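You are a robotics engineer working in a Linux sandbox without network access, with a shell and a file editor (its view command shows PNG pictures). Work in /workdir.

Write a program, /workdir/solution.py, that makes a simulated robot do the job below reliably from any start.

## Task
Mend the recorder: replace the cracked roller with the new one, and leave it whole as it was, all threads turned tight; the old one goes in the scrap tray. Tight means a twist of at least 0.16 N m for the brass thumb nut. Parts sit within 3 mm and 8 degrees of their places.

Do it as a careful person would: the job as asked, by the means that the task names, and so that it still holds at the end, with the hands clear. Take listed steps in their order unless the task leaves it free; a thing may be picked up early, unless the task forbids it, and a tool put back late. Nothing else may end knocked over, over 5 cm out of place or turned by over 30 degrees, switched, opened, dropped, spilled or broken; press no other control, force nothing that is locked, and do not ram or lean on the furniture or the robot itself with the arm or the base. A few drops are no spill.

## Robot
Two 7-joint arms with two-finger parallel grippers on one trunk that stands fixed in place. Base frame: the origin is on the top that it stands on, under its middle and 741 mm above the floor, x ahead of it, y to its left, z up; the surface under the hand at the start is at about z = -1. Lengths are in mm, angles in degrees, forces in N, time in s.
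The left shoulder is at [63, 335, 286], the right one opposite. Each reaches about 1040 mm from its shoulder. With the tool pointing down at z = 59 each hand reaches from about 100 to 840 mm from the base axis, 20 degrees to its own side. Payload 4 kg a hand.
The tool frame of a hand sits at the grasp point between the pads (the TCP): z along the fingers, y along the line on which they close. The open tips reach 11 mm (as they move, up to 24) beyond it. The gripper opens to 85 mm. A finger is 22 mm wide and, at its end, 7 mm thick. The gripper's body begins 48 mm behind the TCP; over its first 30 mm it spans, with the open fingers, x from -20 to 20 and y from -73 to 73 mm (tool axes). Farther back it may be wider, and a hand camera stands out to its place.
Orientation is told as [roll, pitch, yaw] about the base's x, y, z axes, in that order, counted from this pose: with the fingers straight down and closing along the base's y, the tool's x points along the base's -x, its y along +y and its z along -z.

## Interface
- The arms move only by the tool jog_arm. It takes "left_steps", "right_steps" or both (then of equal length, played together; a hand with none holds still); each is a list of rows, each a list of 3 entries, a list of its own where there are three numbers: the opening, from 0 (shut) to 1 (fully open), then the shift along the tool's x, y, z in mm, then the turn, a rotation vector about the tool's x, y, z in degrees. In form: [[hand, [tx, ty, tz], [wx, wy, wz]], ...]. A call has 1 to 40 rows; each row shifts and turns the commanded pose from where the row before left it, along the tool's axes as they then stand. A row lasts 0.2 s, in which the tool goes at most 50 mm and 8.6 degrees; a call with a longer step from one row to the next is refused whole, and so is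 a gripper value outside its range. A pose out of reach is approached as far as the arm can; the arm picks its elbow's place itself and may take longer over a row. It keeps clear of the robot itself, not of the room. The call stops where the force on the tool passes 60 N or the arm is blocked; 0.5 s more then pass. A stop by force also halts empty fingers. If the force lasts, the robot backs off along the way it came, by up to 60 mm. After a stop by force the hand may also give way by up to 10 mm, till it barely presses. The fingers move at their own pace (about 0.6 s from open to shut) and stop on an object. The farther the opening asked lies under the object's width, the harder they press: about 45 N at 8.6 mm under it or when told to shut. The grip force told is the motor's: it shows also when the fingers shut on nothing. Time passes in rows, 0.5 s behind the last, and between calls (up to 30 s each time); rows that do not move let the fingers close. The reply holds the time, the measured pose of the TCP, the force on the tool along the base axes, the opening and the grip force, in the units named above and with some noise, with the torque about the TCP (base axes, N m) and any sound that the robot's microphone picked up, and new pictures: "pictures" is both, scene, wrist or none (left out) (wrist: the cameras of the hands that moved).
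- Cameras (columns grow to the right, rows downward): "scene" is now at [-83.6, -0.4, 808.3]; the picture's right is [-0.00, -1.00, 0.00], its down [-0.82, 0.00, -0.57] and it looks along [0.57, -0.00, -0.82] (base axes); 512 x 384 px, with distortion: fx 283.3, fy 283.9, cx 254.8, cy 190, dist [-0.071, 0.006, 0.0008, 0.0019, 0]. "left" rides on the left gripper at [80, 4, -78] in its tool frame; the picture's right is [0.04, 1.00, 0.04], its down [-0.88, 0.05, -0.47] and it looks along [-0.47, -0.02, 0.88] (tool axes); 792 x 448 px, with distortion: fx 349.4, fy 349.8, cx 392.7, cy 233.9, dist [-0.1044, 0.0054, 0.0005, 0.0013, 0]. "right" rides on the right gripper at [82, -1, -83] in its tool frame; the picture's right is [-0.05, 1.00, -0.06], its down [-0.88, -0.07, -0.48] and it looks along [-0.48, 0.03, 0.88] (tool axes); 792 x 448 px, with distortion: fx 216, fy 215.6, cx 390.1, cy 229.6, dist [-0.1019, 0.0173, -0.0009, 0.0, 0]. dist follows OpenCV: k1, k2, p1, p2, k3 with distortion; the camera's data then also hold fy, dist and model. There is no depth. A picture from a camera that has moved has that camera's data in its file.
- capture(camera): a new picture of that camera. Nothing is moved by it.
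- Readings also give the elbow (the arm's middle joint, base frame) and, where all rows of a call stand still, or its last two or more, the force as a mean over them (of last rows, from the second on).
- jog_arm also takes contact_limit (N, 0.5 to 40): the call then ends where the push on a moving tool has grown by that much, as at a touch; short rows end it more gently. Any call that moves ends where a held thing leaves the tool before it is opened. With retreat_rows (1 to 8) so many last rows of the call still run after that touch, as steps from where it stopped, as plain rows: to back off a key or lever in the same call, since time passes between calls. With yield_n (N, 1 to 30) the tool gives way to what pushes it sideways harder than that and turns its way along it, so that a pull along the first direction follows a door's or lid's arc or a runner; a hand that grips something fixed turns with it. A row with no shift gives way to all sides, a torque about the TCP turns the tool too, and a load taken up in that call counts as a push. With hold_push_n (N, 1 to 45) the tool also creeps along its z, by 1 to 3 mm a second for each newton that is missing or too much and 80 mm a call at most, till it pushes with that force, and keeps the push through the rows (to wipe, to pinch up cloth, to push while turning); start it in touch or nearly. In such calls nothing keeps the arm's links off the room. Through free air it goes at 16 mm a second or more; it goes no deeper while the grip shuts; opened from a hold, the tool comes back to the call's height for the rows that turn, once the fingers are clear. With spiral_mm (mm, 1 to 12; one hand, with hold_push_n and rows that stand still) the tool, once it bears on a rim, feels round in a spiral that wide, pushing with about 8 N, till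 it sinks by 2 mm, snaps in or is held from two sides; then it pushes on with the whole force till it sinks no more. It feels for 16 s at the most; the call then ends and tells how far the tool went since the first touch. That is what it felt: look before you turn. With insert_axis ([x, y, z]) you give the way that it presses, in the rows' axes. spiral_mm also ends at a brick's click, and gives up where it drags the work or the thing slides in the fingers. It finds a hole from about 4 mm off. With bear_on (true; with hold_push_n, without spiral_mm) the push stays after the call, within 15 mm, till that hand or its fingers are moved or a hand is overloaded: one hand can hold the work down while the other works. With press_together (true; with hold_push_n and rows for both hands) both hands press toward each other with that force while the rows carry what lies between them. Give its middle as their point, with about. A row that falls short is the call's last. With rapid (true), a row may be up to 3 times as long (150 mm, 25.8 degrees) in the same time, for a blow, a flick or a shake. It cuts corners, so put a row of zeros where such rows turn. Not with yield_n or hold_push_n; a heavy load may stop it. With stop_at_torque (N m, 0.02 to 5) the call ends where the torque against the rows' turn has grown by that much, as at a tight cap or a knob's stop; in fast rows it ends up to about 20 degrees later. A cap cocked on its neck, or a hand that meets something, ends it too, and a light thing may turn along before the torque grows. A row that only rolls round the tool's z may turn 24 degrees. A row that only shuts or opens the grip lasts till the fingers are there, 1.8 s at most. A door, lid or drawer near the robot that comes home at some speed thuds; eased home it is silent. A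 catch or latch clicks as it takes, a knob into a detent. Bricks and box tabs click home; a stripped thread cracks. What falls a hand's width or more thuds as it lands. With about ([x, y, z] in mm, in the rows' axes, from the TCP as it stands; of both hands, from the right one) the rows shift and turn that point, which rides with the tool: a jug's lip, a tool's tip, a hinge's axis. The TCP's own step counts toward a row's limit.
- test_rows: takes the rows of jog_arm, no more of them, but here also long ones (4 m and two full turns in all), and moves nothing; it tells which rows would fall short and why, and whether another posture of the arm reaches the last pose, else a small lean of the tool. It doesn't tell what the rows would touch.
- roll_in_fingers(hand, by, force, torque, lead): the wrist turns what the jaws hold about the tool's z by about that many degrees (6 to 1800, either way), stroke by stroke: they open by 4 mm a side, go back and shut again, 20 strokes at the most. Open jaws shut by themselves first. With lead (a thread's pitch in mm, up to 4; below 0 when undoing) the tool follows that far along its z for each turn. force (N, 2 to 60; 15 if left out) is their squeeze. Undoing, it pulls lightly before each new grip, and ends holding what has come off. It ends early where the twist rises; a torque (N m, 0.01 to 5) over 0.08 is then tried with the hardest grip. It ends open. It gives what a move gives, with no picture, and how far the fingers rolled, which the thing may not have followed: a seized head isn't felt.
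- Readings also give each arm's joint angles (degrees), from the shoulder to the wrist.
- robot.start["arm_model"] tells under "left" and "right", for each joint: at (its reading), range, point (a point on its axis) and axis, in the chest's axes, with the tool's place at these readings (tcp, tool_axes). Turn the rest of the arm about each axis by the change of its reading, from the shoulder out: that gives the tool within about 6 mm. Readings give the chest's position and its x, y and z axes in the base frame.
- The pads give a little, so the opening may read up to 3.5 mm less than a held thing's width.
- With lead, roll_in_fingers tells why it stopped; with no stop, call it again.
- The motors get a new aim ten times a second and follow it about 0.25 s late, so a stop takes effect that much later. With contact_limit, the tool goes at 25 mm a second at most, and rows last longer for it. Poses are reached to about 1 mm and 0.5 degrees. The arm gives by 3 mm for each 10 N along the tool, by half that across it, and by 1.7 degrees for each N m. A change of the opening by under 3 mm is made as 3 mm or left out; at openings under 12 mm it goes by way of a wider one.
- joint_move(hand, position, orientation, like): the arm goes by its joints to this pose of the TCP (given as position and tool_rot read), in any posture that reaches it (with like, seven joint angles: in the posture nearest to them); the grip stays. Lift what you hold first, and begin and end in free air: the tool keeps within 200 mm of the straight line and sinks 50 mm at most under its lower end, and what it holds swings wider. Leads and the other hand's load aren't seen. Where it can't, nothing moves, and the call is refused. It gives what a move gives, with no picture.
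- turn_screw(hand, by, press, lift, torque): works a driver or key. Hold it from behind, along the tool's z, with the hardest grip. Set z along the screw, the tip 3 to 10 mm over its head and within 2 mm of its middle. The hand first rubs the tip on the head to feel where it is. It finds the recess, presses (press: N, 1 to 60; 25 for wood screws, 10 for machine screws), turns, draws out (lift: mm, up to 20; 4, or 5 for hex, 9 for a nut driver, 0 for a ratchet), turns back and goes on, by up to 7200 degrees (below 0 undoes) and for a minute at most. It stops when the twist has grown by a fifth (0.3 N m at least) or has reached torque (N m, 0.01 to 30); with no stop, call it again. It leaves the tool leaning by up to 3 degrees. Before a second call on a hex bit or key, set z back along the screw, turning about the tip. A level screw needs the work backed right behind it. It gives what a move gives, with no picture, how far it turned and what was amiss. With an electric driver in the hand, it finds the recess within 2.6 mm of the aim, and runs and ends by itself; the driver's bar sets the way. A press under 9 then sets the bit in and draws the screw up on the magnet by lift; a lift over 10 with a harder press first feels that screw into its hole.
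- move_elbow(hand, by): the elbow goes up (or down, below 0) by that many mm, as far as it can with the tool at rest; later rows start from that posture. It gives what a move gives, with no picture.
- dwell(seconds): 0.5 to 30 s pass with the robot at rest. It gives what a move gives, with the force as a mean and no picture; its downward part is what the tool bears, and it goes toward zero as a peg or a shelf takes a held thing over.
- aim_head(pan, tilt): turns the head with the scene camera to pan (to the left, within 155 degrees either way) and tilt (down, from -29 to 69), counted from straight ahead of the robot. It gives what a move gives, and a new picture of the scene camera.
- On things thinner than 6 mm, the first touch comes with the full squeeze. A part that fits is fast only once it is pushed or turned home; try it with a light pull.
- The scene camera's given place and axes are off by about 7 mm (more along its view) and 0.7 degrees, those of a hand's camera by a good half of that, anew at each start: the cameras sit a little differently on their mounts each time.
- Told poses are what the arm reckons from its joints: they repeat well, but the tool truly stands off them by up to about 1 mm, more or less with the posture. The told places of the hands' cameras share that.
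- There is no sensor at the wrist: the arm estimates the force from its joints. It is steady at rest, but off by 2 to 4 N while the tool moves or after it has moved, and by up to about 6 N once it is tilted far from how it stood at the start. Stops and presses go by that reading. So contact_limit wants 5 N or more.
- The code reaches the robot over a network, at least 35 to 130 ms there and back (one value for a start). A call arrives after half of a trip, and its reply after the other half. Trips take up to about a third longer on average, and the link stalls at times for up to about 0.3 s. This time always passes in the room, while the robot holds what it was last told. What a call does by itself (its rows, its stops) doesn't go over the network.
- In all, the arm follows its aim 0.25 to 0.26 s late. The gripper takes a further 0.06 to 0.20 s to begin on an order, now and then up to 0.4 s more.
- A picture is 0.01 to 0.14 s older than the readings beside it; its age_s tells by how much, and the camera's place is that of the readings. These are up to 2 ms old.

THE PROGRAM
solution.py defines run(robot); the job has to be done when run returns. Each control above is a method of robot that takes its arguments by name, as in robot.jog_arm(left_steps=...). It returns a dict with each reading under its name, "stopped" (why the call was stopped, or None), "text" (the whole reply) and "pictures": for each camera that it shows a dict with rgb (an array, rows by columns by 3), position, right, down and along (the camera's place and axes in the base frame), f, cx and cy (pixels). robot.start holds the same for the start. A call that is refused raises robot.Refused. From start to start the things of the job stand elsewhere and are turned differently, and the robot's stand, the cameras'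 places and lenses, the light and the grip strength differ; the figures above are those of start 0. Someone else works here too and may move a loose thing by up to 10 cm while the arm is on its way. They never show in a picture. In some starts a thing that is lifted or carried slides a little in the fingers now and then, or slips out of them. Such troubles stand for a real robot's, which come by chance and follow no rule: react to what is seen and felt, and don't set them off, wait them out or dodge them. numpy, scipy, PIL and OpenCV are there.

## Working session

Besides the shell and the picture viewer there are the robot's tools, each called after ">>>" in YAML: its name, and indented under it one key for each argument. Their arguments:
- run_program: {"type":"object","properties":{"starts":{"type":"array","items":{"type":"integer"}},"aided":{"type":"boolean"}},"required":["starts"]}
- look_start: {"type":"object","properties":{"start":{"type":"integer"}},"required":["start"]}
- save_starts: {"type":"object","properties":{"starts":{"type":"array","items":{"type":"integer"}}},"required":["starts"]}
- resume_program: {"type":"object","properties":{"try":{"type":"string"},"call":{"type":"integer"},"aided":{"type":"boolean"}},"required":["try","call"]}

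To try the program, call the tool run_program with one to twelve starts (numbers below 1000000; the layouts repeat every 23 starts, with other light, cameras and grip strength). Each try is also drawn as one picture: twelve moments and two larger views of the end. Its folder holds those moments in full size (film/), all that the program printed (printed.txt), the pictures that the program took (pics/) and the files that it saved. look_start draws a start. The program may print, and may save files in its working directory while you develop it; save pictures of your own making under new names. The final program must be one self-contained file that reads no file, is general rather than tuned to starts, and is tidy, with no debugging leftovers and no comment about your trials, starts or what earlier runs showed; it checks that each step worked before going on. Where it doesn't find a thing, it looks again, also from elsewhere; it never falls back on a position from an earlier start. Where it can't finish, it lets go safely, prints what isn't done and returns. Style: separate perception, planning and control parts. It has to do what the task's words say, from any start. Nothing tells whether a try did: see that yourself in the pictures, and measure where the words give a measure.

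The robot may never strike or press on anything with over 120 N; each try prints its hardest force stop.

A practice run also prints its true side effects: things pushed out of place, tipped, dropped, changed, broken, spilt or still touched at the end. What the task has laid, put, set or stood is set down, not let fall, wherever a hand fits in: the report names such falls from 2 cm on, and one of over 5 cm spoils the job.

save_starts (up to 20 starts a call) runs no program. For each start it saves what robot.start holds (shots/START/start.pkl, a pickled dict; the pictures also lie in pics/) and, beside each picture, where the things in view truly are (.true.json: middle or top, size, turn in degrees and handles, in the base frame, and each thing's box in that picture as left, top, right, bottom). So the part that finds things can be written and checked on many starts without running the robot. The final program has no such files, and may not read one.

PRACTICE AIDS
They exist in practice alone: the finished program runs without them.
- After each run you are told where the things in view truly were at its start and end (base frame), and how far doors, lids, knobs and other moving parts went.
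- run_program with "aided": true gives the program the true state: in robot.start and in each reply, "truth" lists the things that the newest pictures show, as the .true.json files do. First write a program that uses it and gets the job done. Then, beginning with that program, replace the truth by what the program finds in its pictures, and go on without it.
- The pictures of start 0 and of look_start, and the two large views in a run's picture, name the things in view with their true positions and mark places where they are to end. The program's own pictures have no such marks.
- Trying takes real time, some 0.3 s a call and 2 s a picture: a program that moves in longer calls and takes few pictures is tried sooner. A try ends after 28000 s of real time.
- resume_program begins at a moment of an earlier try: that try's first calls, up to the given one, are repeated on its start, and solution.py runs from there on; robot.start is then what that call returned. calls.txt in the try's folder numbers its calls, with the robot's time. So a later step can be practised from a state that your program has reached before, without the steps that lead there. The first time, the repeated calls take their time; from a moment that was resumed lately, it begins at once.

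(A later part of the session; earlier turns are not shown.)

View /workdir/tmp/s.png

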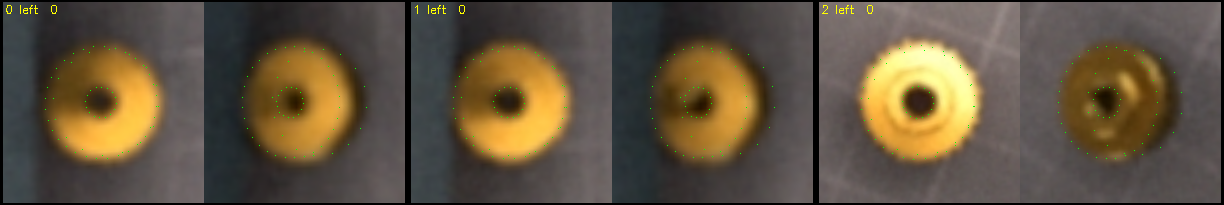

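```bash
cd /workdir && wc -l dev/src/*.py && cat dev/src/a_head.py && cat dev/src/b_perception.py
```

```text
  146 dev/src/a_head.py
  397 dev/src/b_perception.py
  323 dev/src/c_planning.py
  169 dev/src/d_control.py
  585 dev/src/e_job.py
 1620 total
"""Replaces the cracked roller of a reel tape recorder. Lengths are in mm, angles in degrees, forces in N."""

from contextlib import contextmanager, suppress
from functools import partial
from itertools import product
from operator import itemgetter
from typing import NamedTuple

import cv2
import numpy as np
from scipy.ndimage import minimum_filter, uniform_filter, uniform_filter1d
from scipy.optimize import least_squares
from scipy.spatial.transform import Rotation

UP = np.array([0.0, 0.0, 1.0])


def heading(angle):
    """The level unit vector at this angle from the base's x."""
    return np.array([np.cos(np.radians(angle)), np.sin(np.radians(angle)), 0.0])


def bearing(vector):
    return np.degrees(np.arctan2(vector[1], vector[0]))


def wrap(angle):
    return (angle + 180.0) % 360.0 - 180.0


def at_height(point, z):
    return np.array([point[0], point[1], z], float)


def level_distance(a, b):
    return float(np.hypot(a[0] - b[0], a[1] - b[1]))


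def tool_axes(attitude):
    """The tool's axes, as columns, at this [roll, pitch, yaw]."""
    return Rotation.from_euler("xyz", attitude, degrees=True).as_matrix() @ np.diag([-1.0, 1.0, -1.0])


class Frame:
    """A frame on a thing: u along its yaw, v a quarter turn clockwise from that, w up. A tilt leans w toward u."""

    def __init__(self, origin, yaw=90.0, scale=1.0, tilt=0.0):
        self.origin, self.yaw, self.scale, self.tilt = np.array(origin, float), float(yaw), float(scale), float(tilt)
        cos, sin, _ = heading(tilt)
        self.axes = np.array([cos * heading(yaw) - sin * UP, heading(yaw - 90), sin * heading(yaw) + cos * UP])

    @classmethod
    def along(cls, origin, axis, scale):
        """The frame whose w runs along this axis."""
        return cls(origin, bearing(axis), scale, bearing([axis[2], np.hypot(*axis[:2])]))

    def moved_to(self, origin):
        return Frame(origin, self.yaw, self.scale, self.tilt)

    def toward(self, direction):
        """This frame, overturned if need be, so that its w has the sense of a direction."""
        return Frame.along(self.origin, np.copysign(1, self.axes[2] @ direction) * self.axes[2], self.scale)

    def to_base(self, local):
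        return self.origin + self.scale * np.asarray(local, float) @ self.axes

    def to_local(self, point):
        return (np.asarray(point, float) - self.origin) @ self.axes.T / self.scale

    def at(self, u, v, w=0.0):
        return self.to_base([u, v, w])


class Grid:
    """A raster over a frame's plane; columns run along u and rows along v."""

    def __init__(self, frame, half_u, half_v, step):
        self.frame, self.step = frame, step
        self.half = np.round(np.array([half_u, half_v]) / step).astype(int)
        self.u, self.v = np.meshgrid(*(step * np.arange(-n, n + 1.0) for n in self.half))

    def points(self):
        return self.frame.to_base(np.dstack([self.u, self.v, np.zeros_like(self.u)]))

    def point(self, pixel):
        return self.frame.at(*((np.asarray(pixel, float) - self.half) * self.step))

    def pixels(self, points):
        return self.frame.to_local(points)[..., :2] / self.step + self.half


class Part(NamedTuple):
    """A part of the recorder. Measures are in mm at scale 1, places in the recorder's frame."""
    name: str
    radius: float
    height: float
    seat: tuple  # its middle when it is fitted
    post: float  # the top of the spindle or stud that it goes on
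    colour: tuple = None
    hub_colour: tuple = None
    glare: tuple = None  # its colour where it mirrors the lamp
    stretch: float = 0.0  # by how much each end lies beyond the radius

    def half_height(self, tilt):
        cos, sin, _ = abs(heading(tilt))
        return cos * self.height / 2 + sin * self.radius

    @property
    def lift(self):
        """How far it has to rise from its seat to be well clear of its post."""
        return self.post - self.seat[2] + self.height / 2 + 5


# The recorder's frame lies in the middle of the cover's top: u toward the keys, v away from the reels.
BRASS, RED, WHITE = (150, 108, 32), (165, 42, 38), (200, 192, 183)
LEFT_NUT = Part("left nut", 10.9, 12.0, (52.4, 0.0, 6.2), 9.3, BRASS, BRASS, (255, 250, 170))
RIGHT_NUT = LEFT_NUT._replace(name="right nut", seat=(-52.4, 0.0, 6.2))
COVER = Part("cover", 22.5, 39.4, (0.0, 0.0, -19.7), 9.3, stretch=47.0)
CAP = Part("cap", 9.3, 10.1, (17.2, 1.8, -10.9), -10.4, RED, RED)
SPACER = Part("spacer", 7.3, 7.5, (17.2, 1.8, -19.8), -10.4, WHITE, WHITE)
OLD_ROLLER = Part("cracked roller", 11.2, 11.2, (17.2, 1.8, -29.1), -10.4, (140, 92, 62), (88, 72, 48))
NEW_ROLLER = OLD_ROLLER._replace(name="new roller", colour=(43, 38, 38), hub_colour=(160, 120, 62))
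NUTS = (LEFT_NUT, RIGHT_NUT)
HUB_RADIUS, BORE_RADIUS, COLLAR_HEIGHT = 5.7, 3.0, 3.0
THREAD_PITCH, THREAD_LENGTH = 0.75, 5.0
TIGHT = 0.16  # N m

USUAL_SCALE = 1.025
TABLE_W, MAT_W, DECK_W = -120.5, -109.7, -39.4
BODY_V, LEAFLET_V = -56.0, -220.0
STRIPE_END, STRIPE_PITCH = 35.75, 7.5
STRIPE_CORNERS = np.array([[a * STRIPE_END, b * 1.5 * STRIPE_PITCH, 0] for a in (-1, 1) for b in (-1, 1)])
DECK_MARKS = np.array([[-111.0, 15.0, -37.0], [111.0, 15.0, -32.0]])  # the meter and the keys
KEYS, KEYS_HALF = (104.0, 15.0, -29.0), (25.0, 15.0)
TRAY_HALF, TRAY_HEIGHT, TRAY_FLOOR = (49.0, 40.0), 22.0, 4.0
BLOCK_HALF, BLOCK_HEIGHT, PIN_HEIGHT = (22.5, 22.5), 6.0, 14.0
TRAY_COLOUR, WOOD_COLOUR = (185, 135, 42), (195, 140, 88)

FULL_OPENING, FINGER_HALF = 85.0, 11.0
LIGHT, FIRM, HARD = 3.5, 5.0, 12.0  # grips, as how far the opening lies under the width of the thing
STROKE = 280.0  # how far the wrist turns a nut in one hold
PITCH_RANGE = (-25.0, 55.0)  # within which the hand stays clear of the ground
CIRCLE = np.array([heading(angle) for angle in np.arange(0, 360, 11.25)])



# ======================================================================================================================
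# Perception
# ======================================================================================================================

class View:
    """A picture with the place and the lens of its camera."""

    def __init__(self, picture, tool=np.eye(3), bias=0.0):
        self.rgb = np.asarray(picture["rgb"], np.float32)
        self.tool = tool
        self.told_position = np.array(picture["position"], float) - bias
        self.told_axes = Rotation.from_matrix([picture["right"], picture["down"], picture["along"]]).as_matrix()
        self.focal = np.array([picture["f"], picture.get("fy", picture["f"])], float)
        self.centre = np.array([picture["cx"], picture["cy"]], float)
        self.dist = np.array(picture.get("dist", np.zeros(5)), float)
        self.mount(np.zeros(6))

    def mount(self, error):
        """Corrects the camera's told pose by a shift and a turn in the tool's axes."""
        self.position = self.told_position + self.tool @ error[:3]
        self.axes = self.told_axes @ Rotation.from_rotvec(self.tool @ error[3:], degrees=True).as_matrix().T
        return self

    def project(self, points):
        """The pixels of base points; those outside the lens's field land far off the picture."""
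        seen = (np.asarray(points, float) - self.position) @ self.axes.T
        depth = np.maximum(seen[..., 2], 1.0)
        x, y = seen[..., 0] / depth, seen[..., 1] / depth
        k1, k2, p1, p2, k3 = self.dist
        r = x * x + y * y
        gain = 1 + r * (k1 + r * (k2 + r * k3))
        bent = np.stack([x * gain + 2 * p1 * x * y + p2 * (r + 2 * x * x),
                         y * gain + p1 * (r + 2 * y * y) + 2 * p2 * x * y], -1)
        in_field = (r < 9) & (1 + r * (3 * k1 + r * (5 * k2 + r * 7 * k3)) > 0.1)
        return np.where(in_field[..., None], bent * self.focal + self.centre, -1000.0)

    def sees(self, points):
        pixels = self.project(points)
        return np.all((pixels >= 1) & (pixels <= np.array(self.rgb.shape[1::-1]) - 2), -1)

    def sample(self, points, image=None):
        """The picture's values at a two-dimensional array of base points."""
        pixels = self.project(points).astype(np.float32)
        return cv2.remap(self.rgb if image is None else image, pixels, None, cv2.INTER_LINEAR,
                         borderMode=cv2.BORDER_REPLICATE)


def tones(rgb):
    """Brightness, redness and yellowness as logarithms, so that the light's strength and cast only add to them."""
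    r, g, b = np.moveaxis(np.log(np.asarray(rgb, np.float32) + 8.0), -1, 0)
    return np.stack([(r + 2 * g + b) / 4, 2 * (r - g), 2 * (g - b)], -1)


def tints(seen):
    """The redness and yellowness of tones as shares of their brightness, which a dark channel does not blow up."""
    red, blue = np.exp(seen[..., 1:2] / 2), np.exp(-seen[..., 2:] / 2)
    return 6 * np.concatenate([red - 1, 1 - blue], -1) / (red + 1 + blue)


def deviation(seen, usual):
    """How far seen tones lie from a somewhat weaker or stronger copy of the usual ones."""
    gain = np.clip(seen @ usual / (usual @ usual + 1e-6), 0.55, 1.7)
    return np.linalg.norm(seen - gain[..., None] * usual, axis=-1)


def resembles(seen, *colours):
    """Whether seen tones can be one of these colours, under another light and with another saturation."""
    return np.any([(abs(seen[..., 0] - usual[0]) < 1.0) & (deviation(tints(seen), tints(usual)) < 0.7)
                   for usual in map(tones, {*colours} - {None})], axis=0)


def matches(view, area, sketch, half, yaws, scale, least):
    """The frames within an area (a Grid) at which a sketch of this half size fits the picture, best first."""
    reach = scale * np.hypot(*half)
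    patch = Grid(area.frame, reach, reach, area.step)
    points = Grid(area.frame, *((area.half + patch.half) * area.step), area.step).points()
    plan = tones(view.sample(points))
    plan[~view.sees(points)] = np.median(plan, (0, 1))
    layers = []
    for yaw in yaws:
        u, v, _ = np.moveaxis(Frame(area.frame.origin, yaw, scale).to_local(patch.points()), -1, 0)
        inside = ((abs(u) < half[0]) & (abs(v) < half[1])).astype(np.float32)
        model = cv2.GaussianBlur(tones(sketch(u, v)), (0, 0), 0.8)
        model = (model - model[inside > 0].mean(0)) * inside[..., None]
        sums = [cv2.matchTemplate(layer, inside, cv2.TM_CCORR) for layer in cv2.split(plan)]
        spread = cv2.matchTemplate((plan ** 2).sum(-1), inside, cv2.TM_CCORR) - sum(s * s for s in sums) / inside.sum()
        energy = (model ** 2).sum()
        layers.append(cv2.matchTemplate(plan, model, cv2.TM_CCORR) / np.sqrt(np.maximum(spread, 0.3 * energy) * energy))
    scores, turns = np.max(layers, 0), np.argmax(layers, 0)
    for _ in range(12):
        _, score, _, pixel = cv2.minMaxLoc(scores)
        if score < least:
            return
        DEBUG['score'] = score  #DEV
        yield Frame(area.point(pixel), yaws[turns[pixel[::-1]]], scale)
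        cv2.circle(scores, pixel, int(min(half) / area.step), -1, -1)


def canvas(u, colour):
    return np.full(u.shape + (3,), colour, np.float32)


def sketch_recorder(u, v):
    sketch = canvas(u, (100, 100, 105))
    sketch[(abs(u) < 132) & (abs(v) < 100)] = (190, 185, 180)
    for middle, colour in ((70, (160, 160, 160)), (-70, (160, 140, 130))):
        reel = np.hypot(u - middle, v + 43)
        sketch[reel < 50], sketch[reel < 20], sketch[reel < 7] = colour, 200, 70
    for left, right, colour in ((-128, -84, (215, 190, 135)), (78, 90, (160, 55, 45)), (115, 127, 60)):
        sketch[(u > left) & (u < right) & (abs(v - 69) < 15)] = colour
    sketch[(abs(u) < 66) & (abs(v - 55) < 27)] = 50
    sketch[(abs(u) < 35) & (abs(v - 55) < 12)] = 80
    return sketch


def stripes(u, v, blur):
    """How much of each point the cover's four stripes take up, when seen with this blur."""
    def band(x, half):
        return (np.tanh((x + half) / blur) - np.tanh((x - half) / blur)) / 2
    return band(u, STRIPE_END) * sum(band(v - k * STRIPE_PITCH, 1.1) for k in (-1.5, -0.5, 0.5, 1.5))


def sketch_cover(u, v):
    return canvas(u, 55) + 100 * stripes(u, v, 0.8)[..., None]


def find_recorder(view, area):
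    """The recorder's rough frame within an area at about its deck's height, or None."""
    for body in matches(view, area, sketch_recorder, (150, 115), range(0, 360, 4), USUAL_SCALE, 0.5):
        return Frame(body.at(0, -BODY_V, 30), body.yaw, body.scale)


def find_stripes(view, guess, radius, turn):
    """The corners of the cover's striped field, within a radius and a turn of a guess of its frame, or None."""
    yaws = guess.yaw + np.arange(-turn, turn + 1, 3)
    area = Grid(Frame(guess.origin), radius, radius, 1)
    rough = next(matches(view, area, sketch_cover, (41, 19), yaws, guess.scale, 0.45), None)
    if rough is None:
        return None
    field = Grid(rough, STRIPE_END + 4, 17, 0.5)
    light = view.sample(field.points()).min(-1).ravel()
    u, v = field.u.ravel(), field.v.ravel()

    def warp(p):
        return np.eye(2) + p[2:6].reshape(2, 2) / 30

    def misfit(p):
        pattern = stripes(*warp(p) @ [u - p[0], v - p[1]], p[6])
        terms = np.column_stack([pattern, pattern * u, pattern * u * u, pattern * v, np.ones_like(u), u, v])
        return terms @ np.linalg.lstsq(terms, light, rcond=None)[0] - light

    fit = least_squares(misfit, [0, 0, 0, 0, 0, 0, 1.5], max_nfev=40)
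    DEBUG['var'] = fit.fun.var() / light.var()  #DEV
    if fit.fun.var() > 0.25 * light.var() or not view.sees(field.points()).all():
        return None
    corners = np.linalg.solve(warp(fit.x), STRIPE_CORNERS[:, :2].T).T + fit.x[:2]
    return rough.to_base(np.c_[corners, np.zeros(4)])


def find_cover(views, guess, radius, turn):
    """The frame of the cover's top, within a radius and a turn of a guess, or None."""
    found = [find_stripes(view, guess, radius, turn) for view in views]
    if any(corners is None for corners in found):
        return None

    def frame(p):
        return Frame(p[:3], p[3], guess.scale, p[4])

    def offsets(p):
        return np.ravel([view.project(frame(p).to_base(STRIPE_CORNERS)) - view.project(corners)
                         for view, corners in zip(views, found)])

    fit = least_squares(offsets, np.r_[found[0].mean(0), guess.yaw, 0])
    return frame(fit.x) if abs(fit.fun).max() < 4 else None


def calibrate(views, guess, doubt):
    """A hand camera's mounting error, the cover's frame and the number of views that agree on them.

    doubt tells by how much the guess of the frame may be off in x, y, z, yaw and scale."""
    prior = best = np.r_[np.zeros(6), guess.origin, guess.yaw, guess.scale]
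    spread = np.r_[4, 4, 6, 0.5, 0.5, 0.5, doubt]

    def offsets(p):
        corners = Frame(p[6:9], *p[9:]).to_base(STRIPE_CORNERS)
        return np.reshape([view.mount(p[:6]).project(corners) - pixels for view, pixels in sightings], (-1, 8))

    for radius in (20, 5):
        found = [find_stripes(view.mount(best[:6]), Frame(best[6:9], *best[9:]), radius, 3) for view in views]
        sightings = [(view, view.project(corners)) for view, corners in zip(views, found) if corners is not None]
        best = least_squares(lambda p: np.r_[offsets(p).ravel(), 0.3 * (p - prior) / spread], best,
                             loss="soft_l1" if radius > 5 else "cauchy", f_scale=0.6).x
    DEBUG['off'] = abs(offsets(best)).max(1)  #DEV
    return best[:6], Frame(best[6:9], *best[9:]), int(np.sum(abs(offsets(best)).max(1) < 2))


def follow_recorder(view, guess, first_view, first_frame):
    """The recorder's frame, from where the meter and the keys now are against an earlier view of them, or None."""
    def find(mark):
        def sketch(u, v):
            return first_view.sample(first_frame.to_base(np.dstack([u, v, 0 * u]) + mark))
        area = Grid(Frame(guess.to_base(mark), guess.yaw), 18, 18, 0.25)
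        return next(matches(view, area, sketch, (20, 20), [guess.yaw], guess.scale, 0.75), None)

    (meter, keys), expected = map(find, DECK_MARKS), guess.to_base(DECK_MARKS)
    if meter and keys and abs(level_distance(meter.origin, keys.origin) - level_distance(*expected)) < 2:
        middle = Frame((meter.origin + keys.origin) / 2, bearing(keys.origin - meter.origin), guess.scale)
        return Frame(middle.to_base(-DECK_MARKS.mean(0)), middle.yaw, middle.scale)
    unmoved = [mark and level_distance(mark.origin, point) < 1.5 for mark, point in zip((meter, keys), expected)]
    return guess if any(unmoved) else None  # a fallen part may hide one of the two


class Patch:
    """The piece of a picture around a round part, explained as body, hub, bore, shading, shadow and ground."""

    def __init__(self, view, part, place, slack=0.0):
        sight = view.position - place.origin
        self.part, self.screen = part, Frame.along(place.origin, sight, place.scale)
        self.range = np.linalg.norm(sight) / place.scale
        pixel = self.range / view.focal[0]
        size = np.hypot(part.radius, part.height / 2) + 1.5 + 2 * pixel + 2 * slack
        grid = Grid(self.screen, size, size, max(0.7 * pixel, 0.6))
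        near = np.hypot(grid.u, grid.v) < size
        seen = tones(view.sample(grid.points()))
        if slack:
            seen = cv2.GaussianBlur(seen, (0, 0), 0.8 * slack / grid.step)
            near[::2], near[:, ::2] = False, False
        self.tones, self.spots = seen[near], np.column_stack([grid.u[near], grid.v[near]])
        self.extents = CIRCLE[:, :2] @ self.spots.T
        self.sectors = np.maximum(1 - abs(wrap(bearing(self.spots.T)[:, None] - np.arange(0, 360, 20))) / 20, 0)
        self.blur = np.hypot(0.1 + 1.2 * pixel, slack)
        self.whole = view.sees(grid.points()[near]).all()

    def outside(self, place, radius, *levels):
        """How far each spot lies outside the part's circles of this radius and what is between them."""
        rims = self.screen.to_local(place.to_base(np.vstack([radius * CIRCLE + level * UP for level in levels])))
        outline = (CIRCLE[:, :2] @ (rims[:, :2] / (1 - rims[:, 2:] / self.range)).T).max(1, keepdims=True)
        return (self.extents - outline).max(0)[:, None]

    def facing(self, place):
        return place.axes[2] @ self.screen.axes[2]

    def margins(self, place):
        """How far each spot lies outside the part's bore, its hub, its nearer face and its whole outline."""
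        front = np.copysign(self.part.height / 2, self.facing(place))
        circles = [self.outside(place, radius, front) for radius in (BORE_RADIUS, HUB_RADIUS, self.part.radius)]
        return np.array([*circles, self.outside(place, self.part.radius, front, -0.8 * front)])

    def explain(self, place):
        """The tones of body, hub and bore with the part at this place, and what that leaves unexplained."""
        margins = self.margins(place)
        bore, hub, face, body = (1 - np.tanh(margins / self.blur)) / 2
        side, shadow = body - face, (1 - body) * np.exp(-np.maximum(margins[3], 0) / 3)
        terms = np.hstack([body - hub, hub - bore, bore, (1 - body) * self.sectors,
                           shadow, side, side * self.spots, face * self.spots])
        contrast = self.tones - self.tones.mean(0)
        stiffness = np.full((3, terms.shape[1]), 0.1)
        stiffness[1:, -6:] = 1e9  # shadow and shading change the brightness alone
        fitted = np.transpose([np.linalg.solve(terms.T @ terms + np.diag(row), terms.T @ channel)
                               for row, channel in zip(stiffness, contrast.T)])
        return fitted[:3] + self.tones.mean(0), (terms @ fitted - contrast).ravel() / np.linalg.norm(contrast)

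    def edge(self, place):
        """How clearly the part's colour ends nearly all round its outline, against the patch's own contrast."""
        depth = self.margins(place)[3] / (0.6 + self.blur)
        bands = [self.sectors * np.exp(-((depth - side) / 0.6) ** 2) + 1e-9 for side in (-1, 1)]
        inner, outer = [(band / band.sum(0)).T @ self.tones for band in bands]
        if not (self.whole and resembles(np.median(inner, 0), self.part.colour, self.part.glare)):
            return 0.0
        return np.percentile(np.linalg.norm(inner - outer, axis=1), 20) / (np.linalg.norm(self.tones.std(0)) + 0.05)

    def unevenness(self, place):
        """How much the brightness varies around the hub's rim, beyond an even slope."""
        near = abs(self.margins(place)[1, :, 0] - 0.5) < 1.5
        terms, light = np.c_[self.spots[near], np.ones(near.sum())], self.tones[near, 0]
        return np.std(terms @ np.linalg.lstsq(terms, light, rcond=None)[0] - light)

    def shows_bore(self, place):
        _, hub, bore = self.explain(place)[0]
        return bore[0] < hub[0] - 0.25 and abs(self.facing(place)) > 0.2

    def shows_part(self, place):
        (body, hub, _), rest = self.explain(place)
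        usual, facing = tones(self.part.hub_colour) - tones(self.part.colour), abs(self.facing(place))
        hub_fits = (hub - body)[0] > 0.6 * usual[0] - 0.4 and deviation(hub - body, usual) < 1.3 + np.linalg.norm(usual)
        bored, misfit = facing > 0.5 and self.shows_bore(place), rest @ rest
        face_fits = facing < 0.6 or (hub_fits and (bored or self.part is not SPACER))
        DEBUG.setdefault('part', []).append(np.r_[self.edge(place), rest @ rest, hub_fits, _[0] - hub[0], self.facing(place)])  #DEV
        return face_fits and misfit < 0.35 and self.edge(place) > (0.3 if bored else min(0.6 + 3 * misfit, 1.2))


def fit_part(patches, place, freedom=5, steps=20):
    """Improves a guess of a round part's frame in so many of x, y, z and its two tilts. Gives the misfit too."""
    def moved(change):
        change = np.r_[change, np.zeros(5 - freedom)]
        return Frame.along(place.origin + change[:3], np.r_[change[3:], 10] @ place.axes, place.scale)

    def misfit(change):
        return np.concatenate([patch.explain(moved(change))[1] for patch in patches])

    fit = least_squares(misfit, np.zeros(freedom), bounds=(-8, 8), x_scale=3, xtol=1e-3, max_nfev=steps)
    return 2 * fit.cost / len(patches), moved(fit.x)


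def orient_part(patches, part, place):
    """A round part's frame with w toward its top. The cap is open below, and a nut has a collar there."""
    place = place.toward(UP)
    if part is CAP:
        patch = max(patches, key=lambda each: (each.shows_bore(place), abs(each.facing(place))))
        return place.toward(patch.screen.axes[2] * (-1 if patch.shows_bore(place) else 1))
    if part in NUTS and place.tilt < 20 and np.mean([patch.unevenness(place) for patch in patches]) > 0.07:
        return place.moved_to(place.at(0, 0, COLLAR_HEIGHT)).toward(-UP)
    return place


def measure_part(views, part, guess):
    """The frame of a round part that lies, any way up, within a few mm of a guess, or None."""
    def refine(place, freedom):
        return fit_part([Patch(view, part, place) for view in views], place, freedom)

    coarse = [Patch(view, part, guess, slack=1.2) for view in views]
    _, rough = fit_part(coarse, guess, 3, 10)
    starts = [Frame.along(rough.origin, axis, guess.scale) for axis in (*CIRCLE[:16:4], *(CIRCLE[::8] + UP))]
    upright_misfit, upright = min(refine(guess, 3), refine(rough, 3), key=itemgetter(0))
    misfit, place = refine(min((fit_part(coarse, start, steps=6) for start in starts), key=itemgetter(0))[1], 5)
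    if abs(place.axes[2, 2]) > 0.93 or misfit > 0.9 * upright_misfit - 0.015:
        place = upright
    patches = [Patch(view, part, place) for view in views]
    DEBUG['part'] = []; DEBUG['place'] = place; [patch.shows_part(place) for patch in patches]; DEBUG['parts'] = np.array(DEBUG['part'])  #DEV
    if min(patch.edge(place) for patch in patches) < 0.15 or not any(patch.shows_part(place) for patch in patches):
        return None
    return orient_part(patches, part, place)


def likeness(view, part, grid):
    """How much every other point of a grid stands out in the size and the colours of a part, and has its bore."""
    def ring(image, radius, every=2):
        offsets = np.round(radius * CIRCLE[::4, :2] / grid.step).astype(int)
        return np.array([np.roll(image, offset, (0, 1))[::every, ::every] for offset in offsets])

    plan = tones(view.sample(grid.points()))
    alike = ring(resembles(plan, part.colour, part.hub_colour, part.glare), 0.65 * part.radius)
    contrasts = np.linalg.norm(ring(plan, 0.65 * part.radius)[:, None] - ring(plan, 1.6 * part.radius), axis=-1)
    outstanding = np.tanh(2 * np.sort(contrasts, axis=1)[:, 1])
    bore = ring(plan[..., 0], (BORE_RADIUS + HUB_RADIUS) / 2, 1).min(0) - plan[..., 0]
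    bored = np.tanh(3 * np.maximum(cv2.dilate(bore, None)[::2, ::2], 0))
    return np.mean(alike * (outstanding + bored), axis=0) * view.sees(grid.points()[::2, ::2])


def find_parts(views, part, levels, possible):
    """The frames of what may be a round part, the likeliest first.

    levels are Grids at the heights that its top may have; possible tells where its middle can be."""
    middles = np.array([grid.points()[::2, ::2] for grid in levels]) - part.height / 2 * UP
    scores = np.min([[likeness(view, part, grid) for grid in levels] for view in views], axis=0) * possible(middles)
    DEBUG['tried'] = []  #DEV
    for _ in range(16):
        peak = np.unravel_index(scores.argmax(), scores.shape)
        if scores[peak] < 0.2:
            break
        place = measure_part(views, part, Frame(middles[peak], scale=levels[0].frame.scale))
        DEBUG['tried'].append((scores[peak], middles[peak], DEBUG['place'], DEBUG['parts'], bool(place)))  #DEV
        if place and possible(place.origin, place.tilt):
            yield place
        scores[np.linalg.norm((middles - middles[peak]) * [1, 1, 0.3], axis=-1) < part.radius] = 0


def find_oblong(views, around, radius, half, colour):
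    """The frame of a plain oblong thing within a radius of a frame's origin and at its height, or None."""
    def outlined(view, grid):
        plan, size = tones(view.sample(grid.points())), np.round(np.array(half[::-1]) / grid.step).astype(int)
        slopes, pairs = np.linalg.norm(np.gradient(plan, axis=(0, 1)), axis=-1), []
        for axis in (0, 1):
            edges = np.tanh(5 * uniform_filter1d(np.maximum(slopes[axis] - 2 * slopes[1 - axis], 0), 3, axis))
            lines = uniform_filter1d(edges, 2 * size[1 - axis] - 5, 1 - axis)
            pairs.append(np.max([np.minimum(np.roll(lines, gap, axis), np.roll(lines, -gap, axis))
                                 for gap in size[axis] + np.arange(-2, 3)], axis=0))
        seen = minimum_filter(view.sees(grid.points()), 2 * size + 3, mode="constant")
        return np.min(pairs, axis=0) * resembles(uniform_filter(plan, (*size, 1)), colour) * seen

    best, found = 0.55, None
    for yaw in range(0, 180, 4):
        grid = Grid(Frame(around.origin, yaw, around.scale), *np.add(half, radius), 2)
        _, score, _, pixel = cv2.minMaxLoc(np.min([outlined(view, grid) for view in views], axis=0))
        if score > best:
            best, found = score, grid.frame.moved_to(grid.point(pixel))
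    DEBUG['score'] = best  #DEV
    return found


def find_mat(view, grid, sure):
    """Which points of a grid look like most of those that are sure to lie on the mat."""
    plan = tones(cv2.medianBlur(view.sample(grid.points()), 3))
    off = plan - np.median(plan[sure], axis=0)
    return (abs(off[..., 0]) < 0.7) & (np.linalg.norm(off[..., 1:], axis=-1) < 0.3) & view.sees(grid.points())
```

```bash
cd /workdir && cat tmp/y5.py; echo ------; cat tmp/y6.py; echo ------; cat tmp/y7.py; echo -----; cat dev/build.py
```

```text
exec(open('/workdir/tmp/z6.py').read())
N=[]
for d in sorted(glob.glob('runs/03[5-9]_*')+glob.glob('runs/04*')):
    if not os.path.exists(d+'/notes.txt'): continue
    for l in open(d+'/notes.txt'):
        m=re.match(r"(\d+) \d+ close (\w+ nut) \(array\((\[[^]]*\])\), (-?\d+)\) \('true', array\((\[[^]]*\])\), (\d+)",l)
        if m and np.linalg.norm(eval(m[5]))<10:
            fs=pair(d,int(m[1])); D=pickle.load(open(fs[1],'rb')); b=thaw(D['state']); g=b.recorder.to_base(eval(m[3]))
            N.append(dict(fs=fs,part=m[2],tilt=int(m[6]),seen=int(m[4]),place=(g.tolist(),90,b.scale,0),T=g-eval(m[5]),local=eval(m[3])))
pickle.dump(N,open('tmp/nuts.pkl','wb'))
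from collections import Counter
print(Counter((r['tilt']//20*20,r['fs'][0][-8:-4]) for r in N))
def uniq(S):
    seen=set()
    for r in S:
        k=(r['fs'][0][:20],tuple(np.round(np.array(r['local'][:2])/20)))
        if k not in seen: seen.add(k); yield r
F=list(uniq([r for r in N if r['tilt']>170])); U=list(uniq([r for r in N if r['tilt']<10])); S=list(uniq([r for r in N if 70<r['tilt']<110]))
print(len(F),len(U),len(S))
sheet(F[:15]+U[::len(U)//10][:10]+S[:5],'tmp/s.png',cols=5,step=0.3)
------
exec(open('/workdir/tmp/z6.py').read())
from multiprocessing import Pool
N=[r for r in pickle.load(open('tmp/nuts.pkl','rb')) if r['tilt']<20 or r['tilt']>130]
def work(r):
    vs=[load(f) for f in r['fs']]; pl=measure_part(vs,LEFT_NUT,Frame(*r['place']))
    if not pl: return None
    out=[]
    for v in vs:
        p=Patch(v,LEFT_NUT,pl); m=p.margins(pl)[...,0]; rest=p.explain(pl)[1].reshape(-1,3)*np.linalg.norm(p.tones-p.tones.mean(0))
        out.append(dict(m=m,t=p.tones,rest=rest,spots=p.spots,facing=p.facing(pl),blur=p.blur))
    return dict(r,g=out,pt=pl.tilt)
if __name__=='__main__':
    with Pool(2) as p: O=[o for o in p.map(work,N,4) if o]
    pickle.dump(O,open('tmp/nuts2.pkl','wb')); print(len(N),len(O))
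------
import pickle,numpy as np
np.set_printoptions(precision=3,suppress=True,linewidth=200)
O=pickle.load(open('/workdir/tmp/nuts2.pkl','rb'))
def rough(g,a,b,mode):
    k=(g['m'][1]>a)&(g['m'][1]<b); y=g['t'][k,0]; s=g['spots'][k]
    if mode==0: return y.std()
    if mode==1: return g['rest'][k,0].std()
    A=np.c_[np.ones(len(s)),s]; return (y-A@np.linalg.lstsq(A,y,rcond=None)[0]).std()
for a,b in ((-1,2),(-.5,2),(0,2),(-.5,2.5),(-.5,1.5)):
  for mode in (0,2):
    for name,f in (('top',lambda v:v[0]),('obl',lambda v:v[1]),('mean',np.mean)):
        X={s:np.array([f([rough(g,a,b,mode) for g in sorted(r['g'],key=lambda g:-abs(g['facing']))]) for r in O if (r['tilt']>90)==s and r['pt']<20]) for s in (False,True)}
        print(a,b,mode,name,np.percentile(X[False],[50,95,99,100]),np.percentile(X[True],[0,5,50]))
-----
import glob,sys,re
s=''.join(open(f).read() for f in sorted(glob.glob('/workdir/dev/src/*.py')))
if len(sys.argv)>1 and sys.argv[1]=='final': s=''.join(l for l in s.splitlines(True) if not l.rstrip().endswith('#DEV'))
else:
    s+=open('/workdir/dev/hook.py').read()
    for a in sys.argv[1:]:
        if a.endswith('.pkl'):
            import pickle,base64,zlib
            d=pickle.load(open(a,'rb')); d['n']=int(a[-8:-4]); d['deck'][0]['rgb']=d['deck'][0]['rgb'].astype('uint8'); d['readings'].pop('truth',None)
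            s+=f"import base64,zlib\nRESUME=pickle.loads(zlib.decompress(base64.b64decode({base64.b64encode(zlib.compress(pickle.dumps(d)))!r})))\nRESUME['deck'][0]['rgb']=RESUME['deck'][0]['rgb'].astype('float32')\n"
        else: s+=open(a).read()
open('/workdir/solution.py','w').write(s); compile(s,'solution.py','exec'); print(len(s.splitlines()),'lines')
```

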